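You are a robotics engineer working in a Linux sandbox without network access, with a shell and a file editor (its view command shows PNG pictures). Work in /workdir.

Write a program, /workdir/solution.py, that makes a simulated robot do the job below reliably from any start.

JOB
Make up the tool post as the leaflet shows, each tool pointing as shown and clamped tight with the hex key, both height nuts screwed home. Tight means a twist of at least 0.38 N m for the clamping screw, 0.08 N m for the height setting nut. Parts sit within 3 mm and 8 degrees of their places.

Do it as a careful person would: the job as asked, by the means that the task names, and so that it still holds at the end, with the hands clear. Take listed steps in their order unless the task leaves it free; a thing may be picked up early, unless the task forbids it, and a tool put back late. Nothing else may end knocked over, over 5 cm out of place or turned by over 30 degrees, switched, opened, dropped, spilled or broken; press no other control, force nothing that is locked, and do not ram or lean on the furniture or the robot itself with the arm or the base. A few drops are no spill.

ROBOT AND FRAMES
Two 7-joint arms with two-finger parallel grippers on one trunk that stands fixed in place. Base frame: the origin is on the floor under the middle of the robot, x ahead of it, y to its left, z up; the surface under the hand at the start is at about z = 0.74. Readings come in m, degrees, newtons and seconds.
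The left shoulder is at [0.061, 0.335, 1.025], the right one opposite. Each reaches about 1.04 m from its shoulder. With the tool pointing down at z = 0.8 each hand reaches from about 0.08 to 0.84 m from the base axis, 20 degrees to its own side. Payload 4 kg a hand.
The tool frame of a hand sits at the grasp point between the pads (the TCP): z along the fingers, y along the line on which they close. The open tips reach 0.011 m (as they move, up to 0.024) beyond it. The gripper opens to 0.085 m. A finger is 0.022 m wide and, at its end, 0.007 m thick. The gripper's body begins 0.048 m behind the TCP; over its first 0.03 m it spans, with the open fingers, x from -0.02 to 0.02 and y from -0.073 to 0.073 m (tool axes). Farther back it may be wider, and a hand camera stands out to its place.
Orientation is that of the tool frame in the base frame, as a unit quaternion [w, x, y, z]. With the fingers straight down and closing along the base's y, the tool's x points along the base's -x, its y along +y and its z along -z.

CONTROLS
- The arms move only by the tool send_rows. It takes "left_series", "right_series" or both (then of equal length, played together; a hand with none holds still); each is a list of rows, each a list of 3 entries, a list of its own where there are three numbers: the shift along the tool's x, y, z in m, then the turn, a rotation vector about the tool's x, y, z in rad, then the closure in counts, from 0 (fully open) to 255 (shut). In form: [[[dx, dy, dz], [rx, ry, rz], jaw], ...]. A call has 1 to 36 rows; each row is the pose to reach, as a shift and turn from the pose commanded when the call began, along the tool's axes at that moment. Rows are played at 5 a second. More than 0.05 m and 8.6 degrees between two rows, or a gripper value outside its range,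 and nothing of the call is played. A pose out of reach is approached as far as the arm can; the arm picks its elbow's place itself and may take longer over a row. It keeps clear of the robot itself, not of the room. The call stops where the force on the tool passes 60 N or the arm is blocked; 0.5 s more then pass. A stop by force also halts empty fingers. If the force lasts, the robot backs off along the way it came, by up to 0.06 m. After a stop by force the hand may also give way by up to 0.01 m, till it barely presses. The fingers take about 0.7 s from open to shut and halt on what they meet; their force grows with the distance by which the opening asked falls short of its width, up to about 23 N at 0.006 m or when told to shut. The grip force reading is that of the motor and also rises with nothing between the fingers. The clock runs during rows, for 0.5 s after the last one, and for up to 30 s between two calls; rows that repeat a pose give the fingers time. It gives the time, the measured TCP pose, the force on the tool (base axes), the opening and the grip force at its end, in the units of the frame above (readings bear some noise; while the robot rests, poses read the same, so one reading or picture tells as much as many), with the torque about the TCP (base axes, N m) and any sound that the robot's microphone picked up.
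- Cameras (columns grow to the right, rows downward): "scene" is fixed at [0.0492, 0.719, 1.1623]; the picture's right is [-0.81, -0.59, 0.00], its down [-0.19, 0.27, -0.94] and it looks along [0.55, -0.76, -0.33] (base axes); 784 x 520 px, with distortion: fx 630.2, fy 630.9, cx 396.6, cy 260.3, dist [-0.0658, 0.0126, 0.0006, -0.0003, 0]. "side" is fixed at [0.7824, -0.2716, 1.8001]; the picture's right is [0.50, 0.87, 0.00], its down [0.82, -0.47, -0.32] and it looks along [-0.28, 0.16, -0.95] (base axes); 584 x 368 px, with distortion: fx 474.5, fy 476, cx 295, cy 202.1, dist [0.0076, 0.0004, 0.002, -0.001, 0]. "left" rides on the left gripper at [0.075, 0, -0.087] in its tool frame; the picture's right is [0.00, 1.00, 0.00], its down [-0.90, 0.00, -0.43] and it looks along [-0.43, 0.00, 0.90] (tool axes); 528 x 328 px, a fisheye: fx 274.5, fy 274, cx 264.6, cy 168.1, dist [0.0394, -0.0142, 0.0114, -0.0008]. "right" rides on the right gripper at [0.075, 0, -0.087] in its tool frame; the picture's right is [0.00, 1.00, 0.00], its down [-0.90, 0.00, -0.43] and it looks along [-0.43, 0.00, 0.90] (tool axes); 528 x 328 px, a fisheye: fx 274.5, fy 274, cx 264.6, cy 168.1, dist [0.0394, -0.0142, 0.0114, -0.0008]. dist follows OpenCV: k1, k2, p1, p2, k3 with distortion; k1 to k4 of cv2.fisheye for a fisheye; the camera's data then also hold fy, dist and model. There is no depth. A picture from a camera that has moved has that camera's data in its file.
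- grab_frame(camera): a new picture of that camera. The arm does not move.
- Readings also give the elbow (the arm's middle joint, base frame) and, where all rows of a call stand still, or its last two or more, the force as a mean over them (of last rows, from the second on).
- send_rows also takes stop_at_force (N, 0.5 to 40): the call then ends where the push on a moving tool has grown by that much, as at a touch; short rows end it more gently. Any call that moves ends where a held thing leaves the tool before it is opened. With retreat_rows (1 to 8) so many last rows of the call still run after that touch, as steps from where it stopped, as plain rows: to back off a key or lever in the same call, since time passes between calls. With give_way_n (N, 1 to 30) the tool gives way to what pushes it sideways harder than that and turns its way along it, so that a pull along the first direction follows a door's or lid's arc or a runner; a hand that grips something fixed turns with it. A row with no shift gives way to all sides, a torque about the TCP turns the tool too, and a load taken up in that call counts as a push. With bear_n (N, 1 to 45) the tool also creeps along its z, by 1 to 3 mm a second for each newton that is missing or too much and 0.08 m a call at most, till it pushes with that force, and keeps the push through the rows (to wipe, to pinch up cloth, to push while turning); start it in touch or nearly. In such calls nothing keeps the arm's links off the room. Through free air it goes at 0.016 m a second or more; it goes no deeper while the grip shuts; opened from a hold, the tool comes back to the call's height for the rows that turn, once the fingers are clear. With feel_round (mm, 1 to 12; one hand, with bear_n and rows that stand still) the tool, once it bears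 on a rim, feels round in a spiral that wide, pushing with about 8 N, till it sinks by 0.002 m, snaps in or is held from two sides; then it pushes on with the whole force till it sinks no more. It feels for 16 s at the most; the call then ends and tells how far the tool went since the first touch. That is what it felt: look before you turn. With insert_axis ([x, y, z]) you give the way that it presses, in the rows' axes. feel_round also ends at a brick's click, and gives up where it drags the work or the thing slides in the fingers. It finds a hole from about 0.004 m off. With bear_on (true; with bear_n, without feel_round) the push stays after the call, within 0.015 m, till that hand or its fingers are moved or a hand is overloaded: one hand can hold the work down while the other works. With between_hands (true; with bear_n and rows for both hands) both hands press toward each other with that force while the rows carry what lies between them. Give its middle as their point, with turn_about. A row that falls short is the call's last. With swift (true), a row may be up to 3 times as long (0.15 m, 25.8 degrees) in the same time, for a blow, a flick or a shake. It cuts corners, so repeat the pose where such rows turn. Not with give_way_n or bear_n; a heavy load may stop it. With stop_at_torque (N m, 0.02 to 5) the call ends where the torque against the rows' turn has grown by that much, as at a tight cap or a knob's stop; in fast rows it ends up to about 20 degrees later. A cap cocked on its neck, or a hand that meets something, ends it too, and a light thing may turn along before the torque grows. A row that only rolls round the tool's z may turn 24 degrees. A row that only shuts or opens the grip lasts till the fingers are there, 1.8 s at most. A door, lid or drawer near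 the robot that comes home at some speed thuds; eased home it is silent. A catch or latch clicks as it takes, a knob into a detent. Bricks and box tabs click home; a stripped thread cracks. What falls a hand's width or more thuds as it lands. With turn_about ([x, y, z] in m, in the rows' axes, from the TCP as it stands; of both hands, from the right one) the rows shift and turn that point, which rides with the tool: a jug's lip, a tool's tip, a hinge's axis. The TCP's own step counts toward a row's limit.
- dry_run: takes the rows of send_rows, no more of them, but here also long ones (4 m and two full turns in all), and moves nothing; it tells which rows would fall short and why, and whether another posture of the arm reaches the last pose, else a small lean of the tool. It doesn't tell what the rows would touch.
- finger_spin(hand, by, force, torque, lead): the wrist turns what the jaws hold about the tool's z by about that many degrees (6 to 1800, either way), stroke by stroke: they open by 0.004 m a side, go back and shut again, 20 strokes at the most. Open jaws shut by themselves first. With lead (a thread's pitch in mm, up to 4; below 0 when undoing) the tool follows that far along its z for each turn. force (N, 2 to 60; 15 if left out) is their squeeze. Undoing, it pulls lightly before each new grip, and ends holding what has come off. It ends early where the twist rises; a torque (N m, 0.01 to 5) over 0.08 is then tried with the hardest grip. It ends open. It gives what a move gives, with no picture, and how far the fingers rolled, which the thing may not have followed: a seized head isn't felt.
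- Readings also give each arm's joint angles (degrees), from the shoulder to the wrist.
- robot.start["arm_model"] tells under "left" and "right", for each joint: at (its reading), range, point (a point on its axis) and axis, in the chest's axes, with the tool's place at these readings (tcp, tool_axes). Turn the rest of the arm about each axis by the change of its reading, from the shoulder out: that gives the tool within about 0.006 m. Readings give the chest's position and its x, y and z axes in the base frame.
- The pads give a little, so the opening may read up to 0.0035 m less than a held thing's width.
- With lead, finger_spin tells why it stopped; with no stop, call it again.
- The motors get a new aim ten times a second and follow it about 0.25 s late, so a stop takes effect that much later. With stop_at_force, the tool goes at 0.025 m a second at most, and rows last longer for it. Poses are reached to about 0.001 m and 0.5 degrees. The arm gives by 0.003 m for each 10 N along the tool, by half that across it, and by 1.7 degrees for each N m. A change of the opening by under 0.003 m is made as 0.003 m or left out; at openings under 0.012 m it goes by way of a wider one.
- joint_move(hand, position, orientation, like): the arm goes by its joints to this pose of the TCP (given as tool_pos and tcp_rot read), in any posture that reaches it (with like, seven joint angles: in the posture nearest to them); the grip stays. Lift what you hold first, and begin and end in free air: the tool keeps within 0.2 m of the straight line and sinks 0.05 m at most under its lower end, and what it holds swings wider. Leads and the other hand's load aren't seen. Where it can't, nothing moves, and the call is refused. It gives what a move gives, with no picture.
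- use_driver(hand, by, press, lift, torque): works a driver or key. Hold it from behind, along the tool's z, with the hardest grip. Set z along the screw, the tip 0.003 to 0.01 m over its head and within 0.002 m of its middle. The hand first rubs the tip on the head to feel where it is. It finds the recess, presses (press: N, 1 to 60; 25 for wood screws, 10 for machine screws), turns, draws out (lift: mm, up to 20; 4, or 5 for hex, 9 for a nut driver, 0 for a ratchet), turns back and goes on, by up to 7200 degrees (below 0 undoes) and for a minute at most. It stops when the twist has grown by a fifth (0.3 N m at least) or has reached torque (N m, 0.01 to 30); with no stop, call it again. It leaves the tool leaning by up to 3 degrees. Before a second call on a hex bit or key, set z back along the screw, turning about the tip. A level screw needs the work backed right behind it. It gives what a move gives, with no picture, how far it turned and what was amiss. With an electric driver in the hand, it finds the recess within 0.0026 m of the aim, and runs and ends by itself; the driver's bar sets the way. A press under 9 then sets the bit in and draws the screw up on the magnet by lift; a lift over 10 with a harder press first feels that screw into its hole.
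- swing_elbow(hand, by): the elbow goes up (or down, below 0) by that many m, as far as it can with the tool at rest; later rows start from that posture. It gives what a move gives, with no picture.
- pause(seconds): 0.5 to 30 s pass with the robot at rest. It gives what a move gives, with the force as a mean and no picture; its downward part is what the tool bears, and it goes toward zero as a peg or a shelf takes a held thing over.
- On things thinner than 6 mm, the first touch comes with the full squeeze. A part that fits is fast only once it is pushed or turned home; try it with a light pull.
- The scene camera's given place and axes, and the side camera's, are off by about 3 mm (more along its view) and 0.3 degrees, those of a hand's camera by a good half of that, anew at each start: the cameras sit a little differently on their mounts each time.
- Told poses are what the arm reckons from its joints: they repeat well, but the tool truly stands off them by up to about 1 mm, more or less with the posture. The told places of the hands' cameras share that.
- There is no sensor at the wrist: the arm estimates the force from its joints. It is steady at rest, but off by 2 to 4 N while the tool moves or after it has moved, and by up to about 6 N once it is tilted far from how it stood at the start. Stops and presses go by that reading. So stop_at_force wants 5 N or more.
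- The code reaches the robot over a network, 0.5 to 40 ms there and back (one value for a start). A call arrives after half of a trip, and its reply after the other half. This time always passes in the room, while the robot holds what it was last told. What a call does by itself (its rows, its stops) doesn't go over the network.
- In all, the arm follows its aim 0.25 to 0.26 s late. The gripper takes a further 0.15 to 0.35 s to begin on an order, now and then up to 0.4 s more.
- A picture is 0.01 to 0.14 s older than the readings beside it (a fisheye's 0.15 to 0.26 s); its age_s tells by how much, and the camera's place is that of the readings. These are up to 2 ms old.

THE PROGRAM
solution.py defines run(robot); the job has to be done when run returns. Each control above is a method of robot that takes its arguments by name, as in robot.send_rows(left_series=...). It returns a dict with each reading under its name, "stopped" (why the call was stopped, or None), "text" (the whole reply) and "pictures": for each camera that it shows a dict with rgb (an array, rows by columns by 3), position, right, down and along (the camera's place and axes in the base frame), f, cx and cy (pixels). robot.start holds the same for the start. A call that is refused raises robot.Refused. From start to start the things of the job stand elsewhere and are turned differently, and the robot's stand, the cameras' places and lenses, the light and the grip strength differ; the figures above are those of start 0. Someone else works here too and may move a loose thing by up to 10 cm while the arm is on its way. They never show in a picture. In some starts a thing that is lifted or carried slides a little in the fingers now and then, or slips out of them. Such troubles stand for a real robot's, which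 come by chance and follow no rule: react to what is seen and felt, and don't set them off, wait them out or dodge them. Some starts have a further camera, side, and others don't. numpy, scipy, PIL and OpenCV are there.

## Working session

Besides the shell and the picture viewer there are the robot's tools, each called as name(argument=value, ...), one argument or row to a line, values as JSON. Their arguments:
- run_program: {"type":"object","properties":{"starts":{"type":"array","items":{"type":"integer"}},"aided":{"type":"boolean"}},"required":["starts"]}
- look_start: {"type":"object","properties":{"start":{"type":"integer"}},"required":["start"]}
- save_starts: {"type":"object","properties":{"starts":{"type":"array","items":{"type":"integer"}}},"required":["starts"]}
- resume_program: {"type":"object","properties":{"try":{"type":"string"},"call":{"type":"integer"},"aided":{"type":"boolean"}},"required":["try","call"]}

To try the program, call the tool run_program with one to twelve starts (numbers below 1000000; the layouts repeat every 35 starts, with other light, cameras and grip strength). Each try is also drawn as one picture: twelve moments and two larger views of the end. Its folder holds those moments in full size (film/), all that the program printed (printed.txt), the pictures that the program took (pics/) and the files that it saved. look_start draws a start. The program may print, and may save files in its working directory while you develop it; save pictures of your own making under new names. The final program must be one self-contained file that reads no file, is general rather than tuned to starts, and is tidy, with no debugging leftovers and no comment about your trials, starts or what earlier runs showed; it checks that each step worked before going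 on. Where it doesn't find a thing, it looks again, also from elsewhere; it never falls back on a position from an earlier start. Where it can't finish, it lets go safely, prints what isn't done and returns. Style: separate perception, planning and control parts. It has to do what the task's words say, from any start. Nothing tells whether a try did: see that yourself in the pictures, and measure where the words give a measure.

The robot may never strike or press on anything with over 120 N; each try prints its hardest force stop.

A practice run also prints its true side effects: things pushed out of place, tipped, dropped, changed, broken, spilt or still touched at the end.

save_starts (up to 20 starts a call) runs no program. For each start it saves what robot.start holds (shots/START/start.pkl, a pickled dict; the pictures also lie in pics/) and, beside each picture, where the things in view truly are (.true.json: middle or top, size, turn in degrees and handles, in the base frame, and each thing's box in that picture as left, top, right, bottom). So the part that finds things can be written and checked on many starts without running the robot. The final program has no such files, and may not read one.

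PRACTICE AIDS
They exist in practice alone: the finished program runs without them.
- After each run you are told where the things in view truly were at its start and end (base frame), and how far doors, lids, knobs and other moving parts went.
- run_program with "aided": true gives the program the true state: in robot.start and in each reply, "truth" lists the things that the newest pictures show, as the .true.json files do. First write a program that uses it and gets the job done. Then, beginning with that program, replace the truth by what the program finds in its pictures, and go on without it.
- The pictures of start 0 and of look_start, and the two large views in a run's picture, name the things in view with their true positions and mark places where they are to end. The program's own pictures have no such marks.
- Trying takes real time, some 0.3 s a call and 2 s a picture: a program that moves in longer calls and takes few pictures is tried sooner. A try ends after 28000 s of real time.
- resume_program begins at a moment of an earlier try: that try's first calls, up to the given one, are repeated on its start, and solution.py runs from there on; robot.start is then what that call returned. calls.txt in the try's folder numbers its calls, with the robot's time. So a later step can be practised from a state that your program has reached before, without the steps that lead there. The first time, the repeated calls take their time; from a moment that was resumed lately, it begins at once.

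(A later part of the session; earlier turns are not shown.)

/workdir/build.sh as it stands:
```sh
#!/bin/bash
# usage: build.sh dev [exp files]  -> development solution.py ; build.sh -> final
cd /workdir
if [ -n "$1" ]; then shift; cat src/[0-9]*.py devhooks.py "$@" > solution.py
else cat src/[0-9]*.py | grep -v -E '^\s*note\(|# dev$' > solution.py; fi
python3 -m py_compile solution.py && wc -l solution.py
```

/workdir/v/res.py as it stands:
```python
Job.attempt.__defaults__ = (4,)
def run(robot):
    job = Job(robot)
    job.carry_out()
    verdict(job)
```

```bash
cd /workdir && cat src/72_handling.py
```

```text
class Porter(Scout):
    """Fetching parts: picking, putting down, and handing over."""

    def gauge(self, arm, *views):
        """Measure how the part sits in the fingers, and notice if it has slid.

        A hand's own camera sees a long part edge on, and cannot tell that; the other hand's can.
        """
        part, views = arm.held, views or [arm.look()]
        across = views[0].arm is not arm
        others = self.world.bodies([part]) + [Body(hand_shape(round(arm.width / MM)), arm.T)] * across
        held = (part, arm.T, arm.grasp, arm.first_grip, views, others)
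        best = gauge_grip(*held, (1.2, 0.7, 1.0), 1.5) if across else gauge_grip(*held)
        if best.match < 0.65 and (across or part.kind not in (TOOLS, KEYS)):
            slid = gauge_slide(*held)
            note('slid?', best.match, slid.match)
            if slid.match > best.match + 0.12:
                best, arm.first_grip = slid, inverse(arm.T) @ slid.T
        change = inverse(arm.T) @ best.T @ inverse(arm.grip)    # dev
        note('gauge', (apply(change, apply(arm.grip, part.shape.middle)) - apply(arm.grip, part.shape.middle)) / MM, np.degrees(rotvec(change[:3, :3])), best.match, view=views[0], bodies=[best, *others[-1:]])
        part.T, part.match, arm.grip = best.T, best.match, inverse(arm.T) @ best.T

    def pick(self, arm, part, grasp):
        """Take a last look from just above, and take the part; in a shallow grasp the fingers go on until they touch."""
        terrain, planned = self.terrain([part]), part.T
        goal = planned @ grasp.T
        slack = min((0.016, 0.011, SLACK), key=lambda s: min(terrain.crowding(goal, grasp.width, grasp.width + s), 9 - s))
        up, deeper = -downhill(goal), 0.002 * grasp.shallow
        part.failures[grasp] += 1
        self.go(arm, shifted(goal, 0.035 * up), grasp.width + slack)
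        view, others = arm.look(), self.world.bodies([part])
        views, part.views = [view, *part.views], []
        refine(part, views, others, BENCH)
        refit(part, [view], (0.6, 0.6, 0.1), (0.1, 0.1, 1), others, (4, 2.5, 1.5), slack=0.05)
        part.T = min(labellings(part.kind, part.T), key=lambda T: np.abs(T - planned).sum())
        note('hover', (part.T @ grasp.T - goal)[:3, 3] / MM, part.match, view=view, bodies=[part])
        if part.match < 0.85 * part.kind.seen:
            raise Missing(part)
        left = arm.push(shifted(part.T @ grasp.T, -deeper * up), 7 if deeper else 12, step=0.02)
        if left > 0.0025 + deeper or not arm.take(part, grasp):
            note('missed', (arm.T - part.T @ grasp.T)[:3, 3] / MM, arm.width / MM, arm.force)
            arm.set_jaw(jaw_for(grasp.width + slack))
            arm.move(0.04 * up)
            raise Trouble(f'the fingers did not get hold of the {part.kind.name}')
        note('took', arm.width / MM, grasp.width / MM, arm.reading('grasp_force'), left / MM - deeper / MM)
        out = terrain.way_out(apply(part.T, part.shape.skin), arm.T[:3, 3]) * (part.kind in (TOOLS, KEYS))
        if out.any():
            arm.move(0.002 * Z + out, step=0.005, stop_at_force=15)
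        arm.play([shifted(arm.T, z * MM * Z) for z in (2, 5, 9, 13, 17, 22, 28, 38, 50, 50, 50)])
        self.gauge(arm)
        part.failures[grasp] -= 1

    def put_down(self, arm, T):
        self.go(arm, arm.carrying(shifted(T, 0.025 * Z)))
        self.gauge(arm)
        arm.glide(arm.carrying(shifted(T, 0.006 * Z)), step=0.01)
        arm.push(arm.carrying(shifted(T, -0.5 * MM * Z)), 6, step=0.002)
        arm.held.T = T
        arm.release()
        arm.play([shifted(arm.T, z * MM * Z) for z in (4, 10, 20, 40)])

    def set_down(self, arm):
        """Lower what is held on a free spot by touch alone and let go; it then has to be looked for."""
        part = arm.held
        T = plan_set_down(arm, self.terrain(), self.free_spots(part))
        if T is None:
            raise Trouble(f'there is no room to put the {part.kind.name} down')
        self.go(arm, shifted(T, 0.028 * Z))
        arm.push(shifted(arm.T, -0.045 * Z), 6)
        arm.release(0.014)
        arm.play([shifted(arm.T, z * MM * Z) for z in (4, 10, 20, 40)])
        part.failures.clear()
        raise Missing(part)

    def hand_over(self, taker, grasp, T):
        giver = self.other(taker)
        part = giver.held
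        self.go(giver, giver.carrying(T))
        goal = part.T @ grasp.T
        aside = unit(np.cross(np.cross(goal[:3, 2], giver.T[:3, 2]), goal[:3, 2]))
        taker.travel(shifted(goal @ pose(-0.07 * Z), 0.05 * aside), self.terrain(), grasp.width + 0.03)
        views = [taker.look()]
        taker.glide(goal @ pose(-0.055 * Z), step=0.02, rest=2)
        self.gauge(giver, *views, taker.look())
        taker.set_jaw(jaw_for(grasp.width + 0.014))
        taker.glide(part.T @ grasp.T @ pose(-0.045 * Z), step=0.02)
        if part.match < part.kind.seen or taker.push(part.T @ grasp.T, 12, step=0.02) > 0.002 or not taker.take(part, grasp):
            taker.set_jaw(jaw_for(grasp.width + 0.014))
            taker.glide(taker.T @ pose(-0.07 * Z), step=0.02)
            raise Trouble(f'the {part.kind.name} could not be handed over')
        note('took', taker.width / MM, grasp.width / MM, taker.force, giver.force)
        giver.release(0.014)
        giver.glide(giver.T @ pose(-0.07 * Z), step=0.02)
        self.gauge(taker)

    def free_spots(self, part, keep_clear=()):
        world = self.world
        terrain = Terrain([*world.obstacles([part]), *keep_clear], BENCH, world.front)
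        middle = world.home[:3, 3]
        return terrain.free_spots([world.front, middle[1] - 0.48], middle + [0.1, 0.48, 0], FOOTPRINTS[part.kind], 10)

    def rests_for(self, part, keep_clear=()):
        """Where a part may be put down for a while: the key on its rest, either way up, the others on free spots."""
        if part.kind is KEYS:
            return [self.world.key_home @ turned(np.eye(4), rot(Z, turn), 0.016 * X) for turn in (0, 180)]
        return [shifted(resting(part.shape, rot(Z, yaw) @ rotation, 0), spot)
                for spot in self.free_spots(part, keep_clear) for rotation in RESTS[part.kind] for yaw in range(0, 360, 30)]

    def spare(self, kind, point):
        """The part of a kind that is in a hand, or else the loose one nearest to a point."""
        for search in (lambda: None, self.search_all, self.search_block):
            search()
            parts = [part for part in self.world.parts if part.kind is kind and not part.seat]
            if parts:
                return min(parts, key=lambda part: np.linalg.norm(part.middle - point) + (part in self.loose()))
        raise Trouble(f'no {kind.name} is to be seen')

    def bring(self, part, goal):
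        """Get a part into a grasp that can take it to its goal; gives that last step.

        A part with no such way is taken as best can be and laid in the open, or else pushed there.
        """
        for _ in range(10):
            holder = next((arm for arm in self.arms if arm.held is part), None)
            if holder and holder.grasp not in GRASPS[part.kind]:
                self.set_down(holder)
            cost, steps = Planner(self.arms, self.terrain([part]), part, goal, self.rests_for(part)).solve()
            note('plan', part.kind.name, cost, steps=steps)
            step = steps[0] if steps else None
            if holder and not step:
                self.set_down(holder)
            elif step and step.action == 'place':
                return step
            elif step and step.action == 'pass':
                self.hand_over(step.arm, step.grasp, step.T)
            elif step and step.action == 'put':
                self.put_down(step.arm, step.T)
            elif not part.views:
                self.inspect(step.arm if step else self.arm_near(part.middle), part)
            else:
                self.take_up(part, step)
        raise Trouble(f'the {part.kind.name} did not get into the right grasp')

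    def take_up(self, part, step):
        """Pick a part up as planned; after two failures in a makeshift grasp, and after one more push it elsewhere.

        A makeshift grasp also serves for a small part that leans at a slant which the pictures leave in doubt.
        """
        failures, terrain = sum(part.failures.values()), self.terrain([part])
        if failures >= 2 or not step:
            step = plan_makeshift(self.arms, part, terrain) if failures < 3 else None
            note('makeshift', step and (step.arm.side, step.grasp.point / MM, (step.T @ step.grasp.T)[:3, 2], step.grasp.cost))
        elif part.kind in SMALL and part.match < 0.6 and flat_pose(part, self.world.bodies([part]), BENCH) is None:
            step = plan_makeshift(self.arms, part, terrain) or step
            note('askew', step.grasp in GRASPS[part.kind])
        if not step:
            self.push_free(part)
        part.T = step.T
        self.pick(step.arm, part, step.grasp)

    def push_free(self, part):
        """Push a part that the fingers cannot get at into the open; it then has to be looked for again."""
        part.failures.clear()
        push = plan_push(self.arms, part, self.terrain([part]), self.terrain())
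        if push and not socketed(part.T, self.world.fixtures):
            arm, start, shift, drag = push
            self.go(arm, shifted(start, 0.035 * Z), 0.0)
            arrived = arm.push(start, 8, step=0.01) < 0.004
            if arrived and drag:
                arm.play([shifted(arm.T, t * shift) for t in np.linspace(-0.4, 1, 20).clip(0)], bear_n=4)
            elif arrived:
                arm.push(shifted(arm.T, shift), 10)
                arm.move(-0.003 * unit(shift))
            note('pushed', drag, shift / MM, (arm.T - start)[:3, 3] / MM)
            arm.move(0.04 * Z)
        raise Missing(part)

    def lay_aside(self, part, keep_clear=()):
        step = self.bring(part, Goal(self.rests_for(part, keep_clear), resting_leads(part.kind)))
        self.put_down(step.arm, step.T)

    def upright(self, arm, tips, width, yaws=range(0, 360, 15), but=()):
        """The easiest pose that has the fingers straight down with their tips at a point."""
        poses = [pose(tips + tip_reach(width / MM) * MM * Z, rot(Z, yaw) @ DOWN) for yaw in yaws]
        terrain = self.terrain(but)
        costs = arm.reach.strain(poses) + abs(arm.reach.posture(poses)[2] - arm.roll) / 400
        return poses[np.argmin(costs + [min(terrain.crowding(T, width), 9) for T in poses])]

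    def feel_height(self, arm, top, force=8):
        """Press the shut fingers on a spot of the tool post; tells by how much it stands higher than it should.

        The arm misjudges its own height a little, so what seems off is compared with the top of the block.
        """
        error = self.touch(arm, top, force)
        if 0.0012 < abs(error) < 0.005:
            x, y, _ = np.sign(apply(inverse(self.world.block.T), top) - 0.01 * X)
            error -= np.clip(self.touch(arm, apply(self.world.block.T, np.array([29 * x, 29 * y, BLOCK_TOP]) * MM), force), -0.003, 0.003)
        return error

    def touch(self, arm, top, force):
        goal = self.upright(arm, top + 0.014 * Z, 0)
        self.go(arm, goal, 0.0)
        arm.push(shifted(goal, -0.019 * Z), force, step=0.003)
        error = arm.T[2, 3] - goal[2, 3] + 0.014
        note('height', error / MM, arm.force)
        arm.glide(goal, step=0.01)
        return error
```

```bash
cd /workdir && cat src/80_fitting.py
```

```text
# ======================================================================================================
# The job
# ======================================================================================================

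class Seat:
    """The place of a part in the block's frame, as the leaflet shows it; a turn by `period` degrees leaves it the same."""

    def __init__(self, kind, side, position, yaw=0, period=360):
        self.kind, self.side = kind, side
        self.poses = [pose(np.array(position) * MM, rot(Z, yaw + more)) for more in range(0, 360, period)]
        self.T = self.poses[0]
        row = '' if kind is not SCREWS else 'far ' if position[0] > 0 else 'near '
        self.name = f'the {row}{"left" if side > 0 else "right"} {kind.name}'


# Of two screws, that one comes first whose turning drags the tool against the back of its slot.
SEATS = [*[Seat(PLUNGERS, side, (0, side * 41, 46), -90 * side) for side in BOTH],
         *[Seat(SPINDLES, side, (0, side * 21, 48), 30, 60) for side in BOTH],
         *[Seat(HOLDERS, side, (0, side * 60, 30.3), 90 * side) for side in BOTH],
         *[Seat(TOOLS, side, (side * 8, side * 67.3, 39), 90 - 90 * side) for side in BOTH],
         *[Seat(SCREWS, side, (x, side * 68.5, 52), 0, 30) for side in BOTH for x in (-26 * side, 26 * side)],
         *[Seat(NUTS, side, (0, side * 56, 76.5), 0, 30) for side in BOTH]]
SPINDLE_SEATS, SCREW_SEATS = ([seat for seat in SEATS if seat.kind is kind] for kind in (SPINDLES, SCREWS))

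HOLDER_TOP = 30.3 + HOLDER_HEIGHT
SCREW_SINK, NUT_SINK, THREAD = 0.0075, 0.0073, 1.25    # how far each runs down its thread; the pitch in millimetres


class Fitter(Porter):
    """Putting each kind of part in its seat."""

    def place(self, seat):
        return self.world.block.T @ seat.T

    def fetch(self, seat, via, leads=None, height=0.0):
        """Get hold of a part for a seat; gives the arm, and the pose in the block's frame that the part is to take."""
        part = self.spare(seat.kind, self.place(seat)[:3, 3] + seat.side * 0.2 * Y)
        block = self.world.block.T
        places = [shifted(block @ T, height * Z) for T in seat.poses]
        step = self.bring(part, Goal(places, leads or fitting_leads(seat.kind), block[:3, :3] @ via))
        return step.arm, shifted(inverse(block) @ step.T, -height * Z)

    def line_up(self, arm, T):
        """Bring the held part to a pose in the block's frame, and take a last look at both."""
        self.go(arm, arm.carrying(self.world.block.T @ T))
        view = arm.look()
        self.sight(view)
        self.gauge(arm, view)

    def insert(self, arm, T, out, mouth, depth, spiral, play=0.0015):
        """Slide the held part towards the pose T, against the direction `out` (both in the block's frame).

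        It meets its hole at the distance `mouth` from there, and has to get to the distance `depth`.
        """
        self.line_up(arm, shifted(T, (mouth + 0.009) * out))
        place, out = self.world.block.T @ T, self.world.block.T[:3, :3] @ out
        start = arm.carrying(shifted(place, (mouth + 0.003) * out))
        arm.glide(start, step=0.005, rest=2)

        def short():
            return (arm.held.T - place)[:3, 3] @ out - depth

        arm.move(-short() * out, step=0.003, stop_at_force=7)
        note('insert', (inverse(self.world.block.T) @ arm.held.T)[:3, 3] / MM, short() / MM)
        for _ in range(2):
            if short() > play:
                arm.play([arm.T] * 10, bear_n=8, feel_round=spiral, insert_axis=(-out @ arm.T[:3, :3]).tolist())
                note('felt', (inverse(self.world.block.T) @ arm.held.T)[:3, 3] / MM, short() / MM)
            if short() > play:
                arm.push(shifted(arm.T, -short() * out), 10)
        if short() > play:
            arm.move((mouth + 0.009 - depth - short()) * out, step=0.004)
            raise Trouble(f'the {arm.held.kind.name} did not go in')

    def let_go(self, arm, seat, T, slack=SLACK):
        part = arm.held
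        arm.release(slack)
        part.seat, part.T = seat, self.world.block.T @ T
        return part

    def examine(self, arm, part, shift_mm, facing=None, shape=None, spot=None):
        """Look at a fitted part, or at that `shape` of it; gives the view, and its shift from the seat in the block's frame."""
        views = self.close_views(arm, part.middle if spot is None else apply(part.T, spot), 1, 0.16, facing)
        if not views:
            raise Trouble(f'the {part.kind.name} cannot be looked at')
        self.sight(views[0])
        body = Body(shape or part.shape, part.T)
        refit(body, views, shift_mm, 1, self.world.bodies([part]), (6, 4, 2.5, 1.5), slack=0.1)
        part.T, part.match = body.T, body.match
        error = (inverse(self.world.block.T) @ part.T - part.seat.T)[:3, 3]
        note('examine', error / MM, part.match, view=views[0], bodies=[body, *self.world.bodies([part])])
        return views[0], error

    def fitted(self, seat):
        return next((part for part in self.world.parts if part.seat is seat), None)

    def presume_seated(self, part):
        """A part that has left the fingers at its seat may have dropped into it."""
        seat = next((seat for seat in SEATS if seat.kind is part.kind and not self.fitted(seat)), None)
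        if seat and not part.seat and np.linalg.norm((part.T - self.place(seat))[:2, 3]) < 0.015:
            part.seat, part.T = seat, self.place(seat)

    def fit_plunger(self, seat):
        out = seat.side * Y
        if not self.fitted(seat):
            arm, T = self.fetch(seat, 0.017 * out)
            self.insert(arm, T, out, 0.02, 0.012, 3, play=0.002)
            arm.push(shifted(arm.T, -0.005 * self.world.block.T[:3, :3] @ out), 6, step=0.002)
            note('deeper', (inverse(self.world.block.T) @ arm.held.T)[:3, 3] / MM, arm.force)
            self.let_go(arm, seat, T)
            arm.move(self.world.block.T[:3, :3] @ out * 0.022)
        self.press_flush(self.fitted(seat))

    def press_flush(self, plunger):
        """Push a plunger home with the side of the shut fingers, and see that it fills its hole."""
        block, side = self.world.block.T, plunger.seat.side
        out, face = side * block[:3, 1], apply(block, np.array([0, side * 50.9, 48]) * MM)
        arm = self.arm_near(face)
        goal = self.upright(arm, face + 0.032 * out, 0, [heading(out), heading(-out)])
        self.go(arm, goal, 0.0)
        proud = arm.push(shifted(goal, -0.023 * out), 8) - 0.002
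        note('flush', proud / MM, arm.force)
        arm.glide(goal, step=0.01)
        plunger.T = self.place(plunger.seat)
        view, _ = self.examine(arm, plunger, 0.3, out)
        warmth = view.sample(view.tint, view.project(apply(plunger.T, PLUNGER_FACE))[None])[0, :, 1].mean()
        note('warmth', warmth)
        if warmth < 0.25:
            raise Missing(plunger)
        if proud > 0.0015:
            raise Trouble('the plunger stands proud')

    def fit_spindle(self, seat):
        arm = self.arm_near(self.place(seat)[:3, 3])
        if not self.fitted(seat):
            arm, T = self.fetch(seat, 0.035 * Z)
            self.insert(arm, T, Z, 0.0276, arm.grasp.lead[2, 3], 3, play=0.002)
            self.let_go(arm, seat, T)
            arm.move(0.03 * Z)
        spindle = self.fitted(seat)
        view, _ = self.examine(arm, spindle, 1, Z)
        if spindle.match < 0.42:
            raise Missing(spindle)
        if self.fitted(SEATS[-1]) and FORCE: self.square_up(spindle)    # dev
        if abs(find_turn(view, self.place(seat))) > 3.5:
            self.square_up(spindle)

    def square_up(self, spindle):
        """Feel for the flats of a spindle's head, and turn them as the leaflet shows."""
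        place = self.place(spindle.seat)
        arm = self.arm_near(place[:3, 3])
        square = self.upright(arm, apply(place, 0.037 * Z), 0.021, [heading(place[:3, 0]) + a for a in range(0, 360, 60)], [spindle])
        self.go(arm, shifted(square, 0.02 * Z), 0.021)
        arm.push(square, 10)
        for turn in (0, 16, -16, 30, 8, -8, 23, -23):
            arm.glide(turned(square, rot(Z, turn), square[:3, 3]))
            arm.set_jaw(SHUT)
            on_flats = 0.012 < arm.width < 0.0146
            note('square', turn, arm.width / MM)
            if on_flats:
                arm.glide(square, turn=4, rest=2)
            arm.set_jaw(jaw_for(0.021))
            if on_flats:
                break
        arm.move(0.02 * Z)
        if not on_flats:
            raise Trouble('the spindle could not be turned square')

    def fit_holder(self, seat):
        if not self.fitted(seat):
            arm, T = self.fetch(seat, 0.047 * Z)
            self.insert(arm, T, Z, 0.0457, 0.006, 3, play=0.003)
            self.let_go(arm, seat, T, 0.01)
            arm.move(0.02 * Z)
        stud = apply(self.place(seat), np.array([STUD_X, 0, 55]) * MM)
        height = self.feel_height(self.arm_near(stud), stud, 12)
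        if height < -0.003:
            raise Missing(self.fitted(seat))
        if height > 0.002:
            raise Trouble('the holder has not slid home')

    def fit_tool(self, seat):
        if not self.fitted(seat):
            self.slot_tool(seat)
        tool = self.fitted(seat)
        arm = self.arm_near(self.place(seat)[:3, 3])
        beyond = -0.5 * MM
        for play in (0.0022, 0.0025, 0.0028):
            self.nudge_tool(arm, tool, beyond)
            view, error = self.examine(arm, tool, (2.5, 1.5, 0.3), Z, TOOL_ENDS, INSERT[0])
            note('insert shows', insert_shows(tool, [view], ()))
            if tool.match < 0.3 or insert_shows(tool, [view], ()) < 0:
                raise Missing(tool)
            if np.linalg.norm(error) < play:
                return
            beyond += np.clip(-error[0] - 1.5 * MM, 0, 2 * MM)
        raise Trouble('the tool does not lie in its place')

    def bed_tool(self, arm, T):
        """Press the held tool on its holder's top, which lays it level in the fingers and tells how high it hangs."""
        along = arm.grasp.point[0] * X
        bed = pose(np.array([-30, np.sign(T[1, 3]) * 71, HOLDER_TOP]) * MM, T[:3, :3]) @ pose(-along)
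        self.go(arm, self.world.block.T @ shifted(bed, 0.035 * Z) @ arm.grasp.T)
        view = arm.look()
        self.sight(view)
        self.gauge(arm, view)
        bed = self.world.block.T @ bed
        slid = apply(arm.grasp.T @ arm.grip, arm.grasp.point)[0] - along[0]
        arm.glide(shifted(bed @ arm.grasp.T, 0.012 * Z), step=0.008)
        left = arm.push(shifted(bed @ arm.grasp.T, -0.004 * Z), 8, step=0.003)
        note('bed', left / MM - 4, slid / MM, arm.force)
        rise = arm.T[2, 3] - (bed @ arm.grasp.T)[2, 3]
        arm.grip = arm.first_grip = inverse(arm.grasp.T) @ pose([slid, 0, -rise])
        arm.move(0.004 * Z, step=0.002)
        if not 0.002 < left < 0.009:
            arm.move(0.03 * Z)
            self.lay_aside(arm.held)
            raise Trouble('the tool has slid in the fingers')
        return slid

    def slot_tool(self, seat):
        """Swing a tool sideways into its slot, held towards the end that faces the robot; that end goes in first."""
        end = -seat.side
        leads = {grasp: lead for grasp, lead in fitting_leads(TOOLS).items() if grasp.point[0] * end > 0}
        arm, T = self.fetch(seat, np.array([32, seat.side * 8, 63]) * MM, leads)
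        slid = self.bed_tool(arm, T)
        lead = shifted(arm.grasp.lead, slid * X)
        pivot = (0.042 * end - 0.008 - lead[0, 3]) * X

        def aside(out, yaw, rise=0.0):
            swung = shifted(lead @ turned(np.eye(4), rot(Z, -end * yaw), pivot), np.array([0, out, rise]) * MM)
            return arm.carrying(self.world.block.T @ T @ swung)

        width, clear = arm.width, aside(21, 8, 32)
        arm.glide(clear, step=0.008, turn=3)
        for rise in (0, 0.9, -0.9):
            arm.glide(aside(19, 8, rise), step=0.008, rest=2)
            left = arm.push(aside(9, 8, rise), 9)
            if left < 0.002:
                left = arm.push(aside(-0.3, -0.7, rise), 9)
            note('slot', rise, left / MM, (inverse(self.world.block.T) @ arm.held.T)[:3, 3] / MM, arm.width / MM, arm.force)
            if arm.distance(aside(-0.3, -0.7, rise)) < 0.002 and arm.width < width + 0.0006:
                self.let_go(arm, seat, T @ pose(lead[0, 3] * X))
                arm.move(0.035 * Z)
                return
            arm.glide(aside(19, 8, rise), step=0.005)
        arm.glide(clear, step=0.008)
        raise Trouble('the tool did not go into its slot')

    def nudge_tool(self, arm, tool, beyond):
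        """Push a tool along its slot, away from the robot, to its place or a little beyond.

        Its square end is pushed with the shut fingers, steering it against the back of the slot; its point is caught in
        a gap between them.
        """
        block, seat = self.world.block.T, tool.seat
        end, y, gap, steer = (-45.8, 67.8, 0.0, -3) if seat.side > 0 else (-56.8, -67.5, 0.005, 0)
        behind, way = max(0.0, (seat.T - inverse(block) @ tool.T)[0, 3]), block[:3, :3] @ level(steer)
        edge = block @ pose(np.array([end, y, 44]) * MM + beyond * X, rot(Z, steer) @ rot(Y, -10) @ DOWN)
        edge = edge @ pose(np.array([11, 0, -tip_reach(0)]) * MM)
        goal, back = min([edge, edge @ pose(rotation=rot(Z, 180))], key=arm.reach.strain), -(behind + 0.011) * way
        self.go(arm, shifted(goal, back + 0.02 * Z), gap)
        if arm.push(shifted(goal, back), 10, step=0.01) < 0.003:
            arm.push(goal, 10)
            tool.T = shifted(self.place(seat), (arm.T - goal)[:3, 3] @ block[:3, 0] * block[:3, 0])
        note('nudged', (arm.T - goal)[:3, 3] / MM, arm.force, arm.width / MM)
        arm.play([shifted(arm.T, -0.008 * way + z * Z) for z in (0, 0.01, 0.025)])

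    def fit_screw(self, seat):
        height = None
        if not self.fitted(seat):
            arm, T = self.fetch(seat, 0.017 * Z, height=SCREW_SINK + MM)
            self.insert(arm, T, Z, 0.0157, SCREW_SINK - MM, 2.5, play=0.0045)
            self.let_go(arm, seat, T)
            height = SCREW_SINK
        self.run_down(self.fitted(seat), height, 0.0045, lead=1.0)

    def fit_nut(self, seat):
        height = None
        if not self.fitted(seat):
            arm, T = self.fetch(seat, 0.013 * Z, height=NUT_SINK)
            self.start_nut(arm, T)
            self.let_go(arm, seat, T)
            height = NUT_SINK - MM
        self.run_down(self.fitted(seat), height, 0.007, lead=THREAD, torque=0.17)

    def start_nut(self, arm, T):
        """Set the held nut on its stud and turn it until the thread holds against a light pull."""
        self.line_up(arm, shifted(T, 0.02 * Z))
        place = self.world.block.T @ T
        for _ in range(3):
            goal = arm.carrying(shifted(place, (NUT_SINK + 0.005) * Z))
            arm.glide(goal, step=0.005)
            arm.play([turned(goal, rot(Z, turn), place[:3, 3]) for turn in np.linspace(0, arm.roll + 150, 36)[1:]])
            arm.move(-0.007 * Z, step=0.002, stop_at_force=6)
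            start = arm.T
            arm.play([shifted(turned(start, rot(Z, -8 * k), place[:3, 3]), 1.3 * MM * max(0.0, 1 - k / 18) * level(50 * k))
                      for k in range(1, 37)], bear_n=5)
            seated, before = arm.T, arm.force
            arm.move(0.004 * Z, step=0.001, stop_at_force=7)
            rise = arm.T[2, 3] - seated[2, 3]
            note('nut', (inverse(self.world.block.T) @ seated @ arm.grip)[:3, 3] / MM, rise / MM, before, arm.force)
            if rise < 0.003:
                return
            arm.move(0.012 * Z)
            self.gauge(arm)
        raise Trouble('the nut did not catch its thread')

    def stand_up(self, arm, width):
        """A loose screw leans in its hole; two grips a quarter turn apart set it upright."""
        arm.set_jaw(SHUT)
        arm.set_jaw(jaw_for(width))
        arm.glide(turned(arm.T, rot(arm.T[:3, 2], -math.copysign(90, arm.roll)), arm.T[:3, 3]), rest=1)

    def run_down(self, part, height, depth, **options):
        """Spin a screw or a nut down with the finger tips, `depth` below its top, until it bears.

        `height` is how far it has to go, if that is known.
        """
        length = part.shape.corners[:, 2].max()
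        for _ in range(4):
            top, stopped = apply(self.place(part.seat), length * Z), None
            arm = self.arm_near(top)
            if height is not None:
                loose = part.kind is SCREWS and height > 0.006
                width = GRASPS[part.kind][0].width + SLACK * (1 + loose)
                grip = self.upright(arm, top + (height - depth) * Z, width, but=[part])
                there = [a for a in self.arms if angle(a.T[:3, 2], -Z) < 5 and a.distance(grip) < 0.004]
                if there:
                    arm = there[0]
                else:
                    self.go(arm, shifted(grip, 0.02 * Z), width)
                    self.sight(arm.look())
                    top, before = apply(self.place(part.seat), length * Z), top
                    arm.push(shifted(grip, top - before), 8)
                if loose:
                    self.stand_up(arm, width)
                stopped = next(filter(None, (arm.twirl(1500, **options) for _ in range(4))), None)
                arm.move(0.02 * Z)
            height = self.feel_height(arm, top)
            if height < -0.003:
                raise Missing(part)
            slipped_off = part.kind is SCREWS and 'shut on nothing' in (stopped or '') and height < 0.0008
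            if slipped_off or stopped and 'nothing' not in stopped and height < 0.0015:
                part.snug = True
                return
        raise Trouble(f'the {part.kind.name} did not run down its thread')
```

```bash
cd /workdir && cat src/84_key.py src/86_shove.py
```

```text
KEY_DOWN = pose(rotation=rot(Y, 90)) @ pose([-0.0327, 0, -0.0917])    # the key, standing on its short end
SOCKET_DEPTH, LEVER = 0.0047, 0.055
TIGHT = 0.7    # N m on the key; well over what is asked for, as the arm feels it only roughly


class Tightener(Fitter):
    """Work with the hex key."""

    key_used = False

    def head(self, seat):
        return apply(self.place(seat), 0.028 * Z)

    def key_poses(self, seat, height):
        return [pose(self.head(seat) + height * Z, rot(Z, yaw)) @ KEY_DOWN for yaw in range(0, 360, 15)]

    def can_drive(self, arm, seat, shift=0.0):
        return arm.reach.slack(pose(self.head(seat) + 0.065 * Z + shift, DOWN)) > 0.011

    def take_key(self, arm, seat):
        key = self.spare(KEYS, self.head(seat))
        if self.other(arm).held is key and self.other(arm).grasp is GRASPS[KEYS][0]:
            self.return_key()
        if not self.key_used:
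            self.inspect(self.arm_near(key.middle), key)
            self.world.note_key_home(key)
            self.key_used = True
        self.bring(key, Goal(self.key_poses(seat, 0.005), fitting_leads(KEYS), 0.015 * Z, arm))

    def return_key(self):
        key, home = self.spare(KEYS, self.world.block.middle), self.world.key_home

        def at_home():
            return np.linalg.norm(apply(key.T - home, KEY.corners), axis=1).max() < 0.025

        if key not in self.loose() or not at_home():
            step = self.bring(key, Goal([home], resting_leads(KEYS)))
            self.put_down(step.arm, step.T)
        self.inspect(self.arm_near(key.middle), key)
        if not at_home():
            raise Trouble('the key does not lie in its place')

    def tighten(self, seat):
        """Each screw falls to the arm that is nearer to the block if that one reaches it, so the key seldom changes hands."""
        if not (self.fitted(seat) and self.fitted(seat).snug):
            if any(arm.held and arm.held.kind is KEYS for arm in self.arms):
                self.return_key()
            self.fit_screw(seat)
        arm = self.arm_near(self.world.home[:3, 3])
        if not all(self.can_drive(arm, s) for s in SCREW_SEATS if s.side == seat.side):
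            arm = self.arm_near(self.head(seat))
        self.take_key(arm, seat)
        if not any(self.turn_key(arm, seat) > TIGHT for _ in range(3)):
            raise Trouble('the key did not get the screw tight')

    def turn_key(self, arm, seat):
        """Set the key in a screw, turn it by its long arm, and draw it out again; gives the twist that was felt."""
        key, axis = arm.held, self.engage(arm, seat)
        arm.glide(turned(arm.T, rot(Z, 4), axis), turn=2, rest=2)
        self.stand_key(arm, axis)
        tool = key.T @ arm.grasp.T
        self.grip_key(arm, key, turned(tool, rot(tool[:3, 1], -math.degrees(LEVER / 0.27)), axis + 0.3 * Z))
        twist = self.wrench(arm, axis)
        self.stand_key(arm, axis)
        self.withdraw_key(arm, key, axis)
        return twist

    def aim_key(self, arm, seat):
        """Find a screw's head and the key's tip by sight, and their heights by a touch on the head's rim.

        Gives the head, and the tip in the tool frame. Two pictures a quarter turn apart show how far the camera is off.
        """
        tools = [T @ arm.grasp.T for T in self.key_poses(seat, 0.02)]
        tool, views = tools[np.argmin(abs(arm.reach.posture(tools)[2] + 20))], []
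        for turn in (0, 90):
            self.go(arm, turned(tool, rot(Z, turn), tool[:3, 3]))
            views.append(arm.look())
        self.sight(views[1])
        heads = [find_head(view, self.place(seat)) for view in views]
        if heads[0] is None or heads[1] is None:
            self.fitted(seat).snug = False
            raise Missing(self.fitted(seat))
        tip = find_key_tip(views, apply(inverse(arm.grasp.T) @ inverse(KEY_DOWN), np.zeros(3)))
        if tip is not None and arm.width < arm.grasp.width + 0.0008:
            error = np.r_[np.linalg.solve((views[1].tool - views[0].tool)[:2, :2], (heads[1] - heads[0])[:2]), 0]
            head, tip = heads[1] - arm.T[:3, :3] @ error, tip - error
            rim = shifted(arm.T, head + 0.004 * arm.T[:3, 1] - apply(arm.T, tip))
            arm.glide(shifted(rim, 0.008 * Z), step=0.006)
            arm.push(shifted(rim, -0.007 * Z), 5, step=0.002)
            longer, ray = (arm.T - rim)[2, 3], tip - CAMERA[:3, 3]
            note('rim', longer / MM, 'error', error / MM, (head - self.head(seat)) / MM, (tip + longer * ray / ray[2]) / MM)
            arm.move(0.002 * Z)
            if abs(longer) < 0.005:
                return head, tip + longer * ray / ray[2]
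        arm.move(0.02 * Z)
        self.set_down(arm)

    def engage(self, arm, seat):
        """Press the key's short end on a screw and roll it, in widening circles, until it sinks in; gives the head.

        Each lap ends with a little way back, which frees a key that has caught in the mouth of the socket.
        """
        head, tip = self.aim_key(arm, seat)
        start = shifted(arm.T, head - apply(arm.T, tip))
        for height in (0.002, 0.0003):
            arm.glide(shifted(start, height * Z), step=0.002, rest=1)
        width = arm.width
        for lap in range(23):
            aim = shifted(start, (arm.T - start)[2, 3] * Z)
            radius = (0.6 + 0.4 * (lap // 8)) * MM
            arm.play([shifted(turned(aim, rot(Z, -8 * lap - turn), head), radius * level(60 * k + 25 * lap) * (k < 12))
                      for k, turn in enumerate([*range(1, 13), 10, 8])], bear_n=5)
            sunk = head - apply(arm.T, tip)
            note('lap', lap, sunk / MM, arm.force, arm.width / MM, arm.reading('moment')[2])
            if arm.width > width + 0.0005:
                arm.glide(turned(arm.T, rot(Z, 12), head), turn=2)
                break
            if sunk[2] > 0.002:
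                return head
        arm.move(0.02 * Z, step=0.004)
        raise Trouble('the key did not get into the screw')

    def stand_key(self, arm, axis):
        """Let go of the key, which stays standing in its screw."""
        key = arm.held
        key.T = pose(axis - SOCKET_DEPTH * Z, rot(Z, heading(np.cross(arm.T[:3, 1], -Z)))) @ KEY_DOWN
        arm.release()

    def grip_key(self, arm, key, tool):
        arm.glide(tool, step=0.01, rest=2)
        taken = arm.take(key, GRASPS[KEYS][0])
        note('key grip', arm.width / MM, arm.force)
        if not taken:
            arm.release()
            arm.move(0.03 * Z)
            raise Missing(key)

    def withdraw_key(self, arm, key, axis):
        """See how the key leans in its screw, take it squarely by the bend again, and draw it out."""
        arm.move(0.025 * Z)
        tip, across = axis - SOCKET_DEPTH * Z, key.T[:3, 1]
        views = [view for sign in BOTH for view in self.close_views(arm, key.middle, 1, 0.16, unit(sign * across + 0.3 * Z))]
        fits = [Part(KEYS, turned(key.T, rot(Z, yaw) @ rot(across, lean), tip)) for yaw in (-6, 0, 6) for lean in (0, -4)]
        for fit in fits:
            refit(fit, views, 1.5, 2, self.world.bodies([key]), (6, 4, 2.5, 1.5))
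        best = max(fits, key=lambda fit: fit.match)
        note('standing', (apply(best.T @ inverse(KEY_DOWN), np.zeros(3)) - tip) / MM, np.degrees(rotvec((inverse(key.T) @ best.T)[:3, :3])), best.match, view=views[0], bodies=[best])
        key.T, tip = best.T, apply(best.T @ inverse(KEY_DOWN), np.zeros(3))
        if best.match < KEYS.seen:
            raise Missing(key)
        tool = key.T @ GRASPS[KEYS][0].T
        tool = turned(tool, spin(swing(tool[:3, 1], tool[:3, 1] * [1, 1, 0])), tool[:3, 3])
        self.go(arm, shifted(tool, 0.03 * Z), 0.018)
        self.grip_key(arm, key, tool)
        arm.grip = arm.first_grip = inverse(arm.grasp.T)
        arm.glide(turned(arm.T, spin(swing(arm.T[:3, 2], -Z)), tip), turn=1.5)
        for turn in (0, 3, -6, 3):
            arm.glide(turned(arm.T, rot(Z, turn), tip), turn=2)
            if not arm.move(0.012 * Z, step=0.002, stop_at_force=9):
                break
        arm.move(0.012 * Z)

    def wrench(self, arm, axis):
        """Turn the key by its long arm until the screw holds against it; gives the twist that was felt."""
        start, width, idle = arm.T, arm.width, arm.force
        for turn in range(2, 76, 2):
            arm.glide(turned(start, rot(Z, -turn), axis), turn=1.5, rest=2)
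            pried = np.clip((arm.width - width) / 0.0015, 0, 1)
            twist = np.cross(arm.T[:3, 3] - axis, arm.force - idle)[2] + pried * 0.018 * arm.reading('grasp_force')
            note('wrench', turn, twist, arm.force - idle, arm.width / MM, arm.reading('moment')[2])
            if twist > TIGHT or arm.roll > 172 or np.linalg.norm((arm.force - idle)[:2]) > 18:
                break
        for _ in range(8):
            arm.glide(turned(arm.T, rot(Z, 3), axis), turn=2, rest=2)
            note('ease', np.cross(arm.T[:3, 3] - axis, arm.force - idle)[2], arm.force - idle, arm.width / MM)
            if np.cross(arm.T[:3, 3] - axis, arm.force - idle)[2] < 0.12:
                break
        return twist


GIVE = 0.012    # by how much the arm lags behind while it slides the block


class Mover(Tightener):
    """Drawing the block within reach of an upright hand, and putting it back."""

    rest_home = None

    def shove(self, body, face, distance, width, tilt, depth=0.0):
        """Slide a body along the x axis of `face` with two fingers, which bear on it at that pose `depth` above their tips."""
        way = np.sign(distance)
        bearing = pose(np.array([-11 * way, 0, tip_reach(width / MM)]) * MM - depth * Z)
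        touch = face @ pose(rotation=rot(Y, -tilt) @ DOWN) @ inverse(bearing)
        back, terrain = -way * 0.008 * face[:3, 0], self.terrain([body])
        choices = [(arm, shifted(touch @ pose(rotation=rot(Z, turn)), back)) for arm in self.arms for turn in (0, 180)]
        arm, start = min(choices, key=lambda choice: min(terrain.crowding(choice[1], width), 20) + sum(
            choice[0].reach.strain(shifted(choice[1], shift)) for shift in (0.03 * Z, distance * face[:3, 0])))
        self.go(arm, shifted(start, 0.03 * Z), width)
        if arm.push(start, 10, step=0.01) > 0.003:
            arm.move(0.03 * Z)
            raise Trouble(f'something is in the way of the hand by the {body.shape.name}')
        arm.glide(shifted(start, distance * face[:3, 0] - back), step=0.004, rest=5)
        note('shoved', arm.force, (arm.T - start)[:3, 3] / MM, distance / MM)
        moved = (arm.T - start)[:3, 3] @ face[:3, 0] - way * 0.008
        arm.move(2 * back + 0.004 * Z, step=0.005)
        arm.move(0.04 * Z)
        return arm, shifted(body.T, moved * face[:3, 0])

    def shove_block(self, distance):
        world = self.world
        face = world.block.T @ pose(np.array([41.9, 0, BLOCK_TOP] if distance < 0 else [-41.9, 0, 52]) * MM)
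        arm, T = self.shove(world.block, face, distance + math.copysign(GIVE, distance), 0.05, 22, 0.022 * (distance < 0))
        world.move_block(T)
        self.find_block_again(T[:3, 3])

    def shove_rest(self, distance):
        """Slide the key's rest, with the key on it, square to its long sides."""
        world, rest = self.world, self.world.rest
        across = rest.T @ pose(rotation=rot(Z, 90 * np.sign(rest.T[0, 1])))
        arm, T = self.shove(rest, across @ pose([-0.035 * np.sign(distance), 0, 0.003]), distance, 0.05, 0)
        for part in self.loose():
            if overlap(part, rest) > -0.003:
                part.T = T @ inverse(rest.T) @ part.T
        if world.key_home is not None:
            world.key_home = T @ inverse(rest.T) @ world.key_home
        rest.T = T
        refit(rest, self.close_views(arm, rest.middle, 2, 0.22), (4, 4, 0.1), (0, 0, 3), world.bodies([rest]), (9, 6, 3, 1.5))
        note('rest', (rest.T - T)[:3, 3] / MM, rest.match)

    def shortfall(self):
        """By how much the block stands too far off."""
        for pull in np.arange(0, 0.2, 0.003):
            shift = -pull * self.world.block.T[:3, 0]
            if all(any(self.can_drive(arm, seat, shift) for arm in self.arms) for seat in SCREW_SEATS):
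                return pull
        raise Trouble('the block is out of reach')

    def draw_in(self):
        world = self.world
        for _ in range(4):
            if not self.shortfall():
                return
            pull = max(self.shortfall() + 0.008, 0.012)
            zone = [Body(BLOCK, world.block.T @ pose(-d * X)) for d in np.arange(pull + 0.015, -0.03, -0.02)]
            push = self.rest_shift(zone[0])
            if push:
                zone += [Body(REST, shifted(world.rest.T, d * X)) for d in (-push - 0.01, 0.03)]
            for part in self.loose():
                if part.kind is not KEYS and not outside(apply(part.T, part.shape.skin), zone, 0.01).all():
                    self.lay_aside(part, zone)
            if push:
                self.rest_home = world.rest.T if self.rest_home is None else self.rest_home
                self.shove_rest(-push)
            self.shove_block(-pull)
        raise Trouble('the block did not come within reach')

    def rest_shift(self, block):
        """How far the key's rest has to give way to the block."""
        rest = self.world.rest
        if rest is None:
            return 0.0
        corners = apply(inverse(block.T) @ rest.T, REST.skin)
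        reach = corners[abs(corners[:, 1]) < 0.09, 0].max(initial=-1) + 0.06
        room = apply(rest.T, REST.corners)[:, 0].min() - self.world.front + 0.015
        return min(reach + 0.005, room) if reach > 0.008 else 0.0

    def push_back(self):
        world = self.world
        for _ in range(3):
            distance = (inverse(world.block.T) @ world.home)[0, 3]
            if distance < 0.02:
                break
            self.shove_block(distance)
        if self.rest_home is not None and np.linalg.norm((self.rest_home - world.rest.T)[:3, 3]) > 0.02:
            self.shove_rest(np.linalg.norm((self.rest_home - world.rest.T)[:3, 3]))
```

```bash
cd /workdir && cat r.sh; cat devhooks.py | head -80; ./build.sh; python3 -m pyflakes solution.py; awk 'length > 125 {print FILENAME": "FNR": "length}' solution.py | wc -l; awk 'length > 120' solution.py | wc -l; awk 'length > 130 {print FNR": "$0}' solution.py
```

```text
#!/bin/bash
# usage: r.sh run/cNNNN ['last step'] [tries]
cd /workdir; printf 'Job.attempt.__defaults__ = (%s,)\ndef run(robot):\n    resume(robot, "%s", %s)\n' "${3:-2}" "$1" "$([ -n "$2" ] && echo "'$2'" || echo None)" > v/res.py; ./build.sh dev v/res.py


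import pickle, time, os, re
np.set_printoptions(precision=2, suppress=True, linewidth=200)
_call = Arm.call
import builtins
LOG = None
def print(*a, **k):
    global LOG
    if 'dev.py' in __import__('sys').argv[0] or __import__('os').getcwd() == '/workdir': return builtins.print(*a, **k)
    LOG = LOG or open('log.txt', 'w')
    k['flush'] = True; builtins.print(*a, **k, file=LOG)
    if isinstance(a[0], str) and not a[0].startswith((' ', '==')): builtins.print(CALLS[0], *[str(v)[:150] for v in a], flush=True)
def verdict(job):
    if job.world.home is None or 'truth' not in job.robot.start: return
    seen = {}
    for arm in job.arms:
        try: views = job.close_views(arm, job.world.block.middle, 1, 0.26)
        except Trouble: continue
        for v in views:
            for t in v.truth or []: seen[t['name'], tuple(np.round(t['centre'], 2))] = t
    job.let_be()
    block = [t for t in seen.values() if 'block' in t['name']]
    spindles = [t for t in seen.values() if 'spindle' in t['name'] and abs(t['centre'][2] - 0.81) < 0.01]
    B = job.world.block.T
    if block: B = pose([*block[0]['centre'][:2], BENCH], B[:3, :3])
    elif len(spindles) == 2: B = pose([*np.mean([t['centre'][:2] for t in spindles], 0), BENCH], B[:3, :3])
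    out = []
    for seat in SEATS[2:]:
        c = apply(B @ seat.T, seat.kind.shape.corners); c = (c.min(0) + c.max(0)) / 2
        ts = [t for t in seen.values() if seat.kind.name in t['name'] and ('holder' in t['name']) == (seat.kind is HOLDERS) and 'board' not in t['name']]
        t = min(ts, key=lambda t: np.linalg.norm(t['centre'] - c), default=None)
        if t is None: out.append(seat.name[4:] + ' unseen'); continue
        d = (t['centre'] - c) @ B[:3, :3] / MM
        turn = 0 if seat.kind.round else min(abs(wrap(t['yaw'] - heading((B @ T)[:3, 0]) - {TOOLS: 90}.get(seat.kind, 0))) for T in seat.poses) if seat.kind is not SPINDLES else abs((t['yaw'] - heading(B[:3, 0])) % 60 - 30)
        if np.linalg.norm(d) > 2.2 or turn > 5 or t['tilt'] > 3: out.append('%s %s turn %d tilt %d' % (seat.name[4:], np.round(d, 1), turn, t['tilt']))
    print('VERDICT', 'fine' if not out else out, 'wall', round(time.time() - T0))
SHOTS = []
CALLS = [0]
T0 = time.time()
def look(self, name=''):
    r = self.robot.grab_frame(camera=self.side); pic = r['pictures'][self.side]
    CALLS[0] += 1
    pickle.dump({'pic': pic, 'side': self.side, 'T': self.T, 'width': self.width, 'name': name, 'mount': self.mount}, open('s%04d.pkl' % CALLS[0], 'wb'))
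    v = self.view(pic); v.number = CALLS[0]; v.truth = r.get('truth')
    return v
def call(self, control, **a):
    CALLS[0] += 1
    try:
        return _call(self, control, **a)
    except Trouble as e:
        if 'refused' in str(e): CALLS[0] -= 1
        raise
    finally:
        r = self.readings
        ex = [l for l in r['text'].split('\n') if l and not l.startswith(('left_', 'right_', 'chest', 't:')) and 'joints allow' not in l]
        ex = [l.split('; the commanded')[0].replace('the force on the tool changed by as much as was asked', 'force') for l in ex]
        if ex: print('  #', CALLS[0], r.get('t'), control, ex, self.force)
Arm.look, Arm.call = look, call
GLOBALS = {'block': BLOCK, 'rest': REST, 'leaflet': LEAFLET, 'L': BOARDS[1], 'R': BOARDS[-1], **{'shape ' + k.name: k.shape for k in KINDS}, **{'kind ' + k.name: k for k in KINDS},
           **{s.name: s for s in SEATS}, **{f'grasp {k.name} {i}': g for k in KINDS for i, g in enumerate(GRASPS[k])}}
CLASSES = {c.__name__: c for c in (Job, Arm, World, Body, Part, Reach, Grasp)}
def save(job, name, step=None):
    ids = {id(v): k for k, v in GLOBALS.items()}; ids[id(job.robot)] = 'robot'; ids.update({id(c): 'class ' + n for n, c in CLASSES.items()}); ids[id(job.arms[0].readings)] = 'readings'
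    class P(pickle.Pickler):
        def persistent_id(self, o): return 'view' if isinstance(o, View) else ids.get(id(o))
    with open(name + '.state', 'wb') as f: P(f).dump((job, CALLS[0], step, {k: v for k, v in job.arms[0].readings.items() if k not in ('pictures', 'truth')}))
def restore(robot, path):
    readings = {}
    class U(pickle.Unpickler):
        def persistent_load(self, k): return {'robot': robot, 'view': None, 'readings': readings}[k] if k in ('robot', 'view', 'readings') else CLASSES[k[6:]] if k.startswith('class ') else GLOBALS[k]
    job, CALLS[0], step, old = U(open('/workdir/runs/' + path + '.state', 'rb')).load()
    readings.update(old)
    if robot: readings.update(robot.start)
    for p in job.world.parts: p.views = []
    job.step = step
    for a in job.arms: a.stand = pose([0.42, a.sign * 0.52, 1.05], rot(Z, a.sign * 130) @ DOWN)
    if not hasattr(job.world, 'key_home'): job.world.key_home = getattr(job, 'key_home', None); job.key_used = job.world.key_home is not None
    return job
def resume(robot, path, last=None):
3271 solution.py
33
77
830:         return len(tints) > 0 and in_range(np.median(tints, 0), ((darkest - 0.4, brightest + 0.1), (coldest - 0.1, warmest + 0.1)))
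1189:     """A square of a view about a spot: for each pixel and each of some directions, how much better than by chance an edge fits."""
1707:                   *[g for t in BOTH for g in pinches((t * 7, s * 27, 19), Z, -t * X, 37.5, [(0, 0, 12), (s * t * 45, 0, 12)], 2.0)])]],
2586:             error -= np.clip(self.touch(arm, apply(self.world.block.T, np.array([29 * x, 29 * y, BLOCK_TOP]) * MM), force), -0.003, 0.003)
2742:         square = self.upright(arm, apply(place, 0.037 * Z), 0.021, [heading(place[:3, 0]) + a for a in range(0, 360, 60)], [spindle])
python3.13: No module named pyflakes
```

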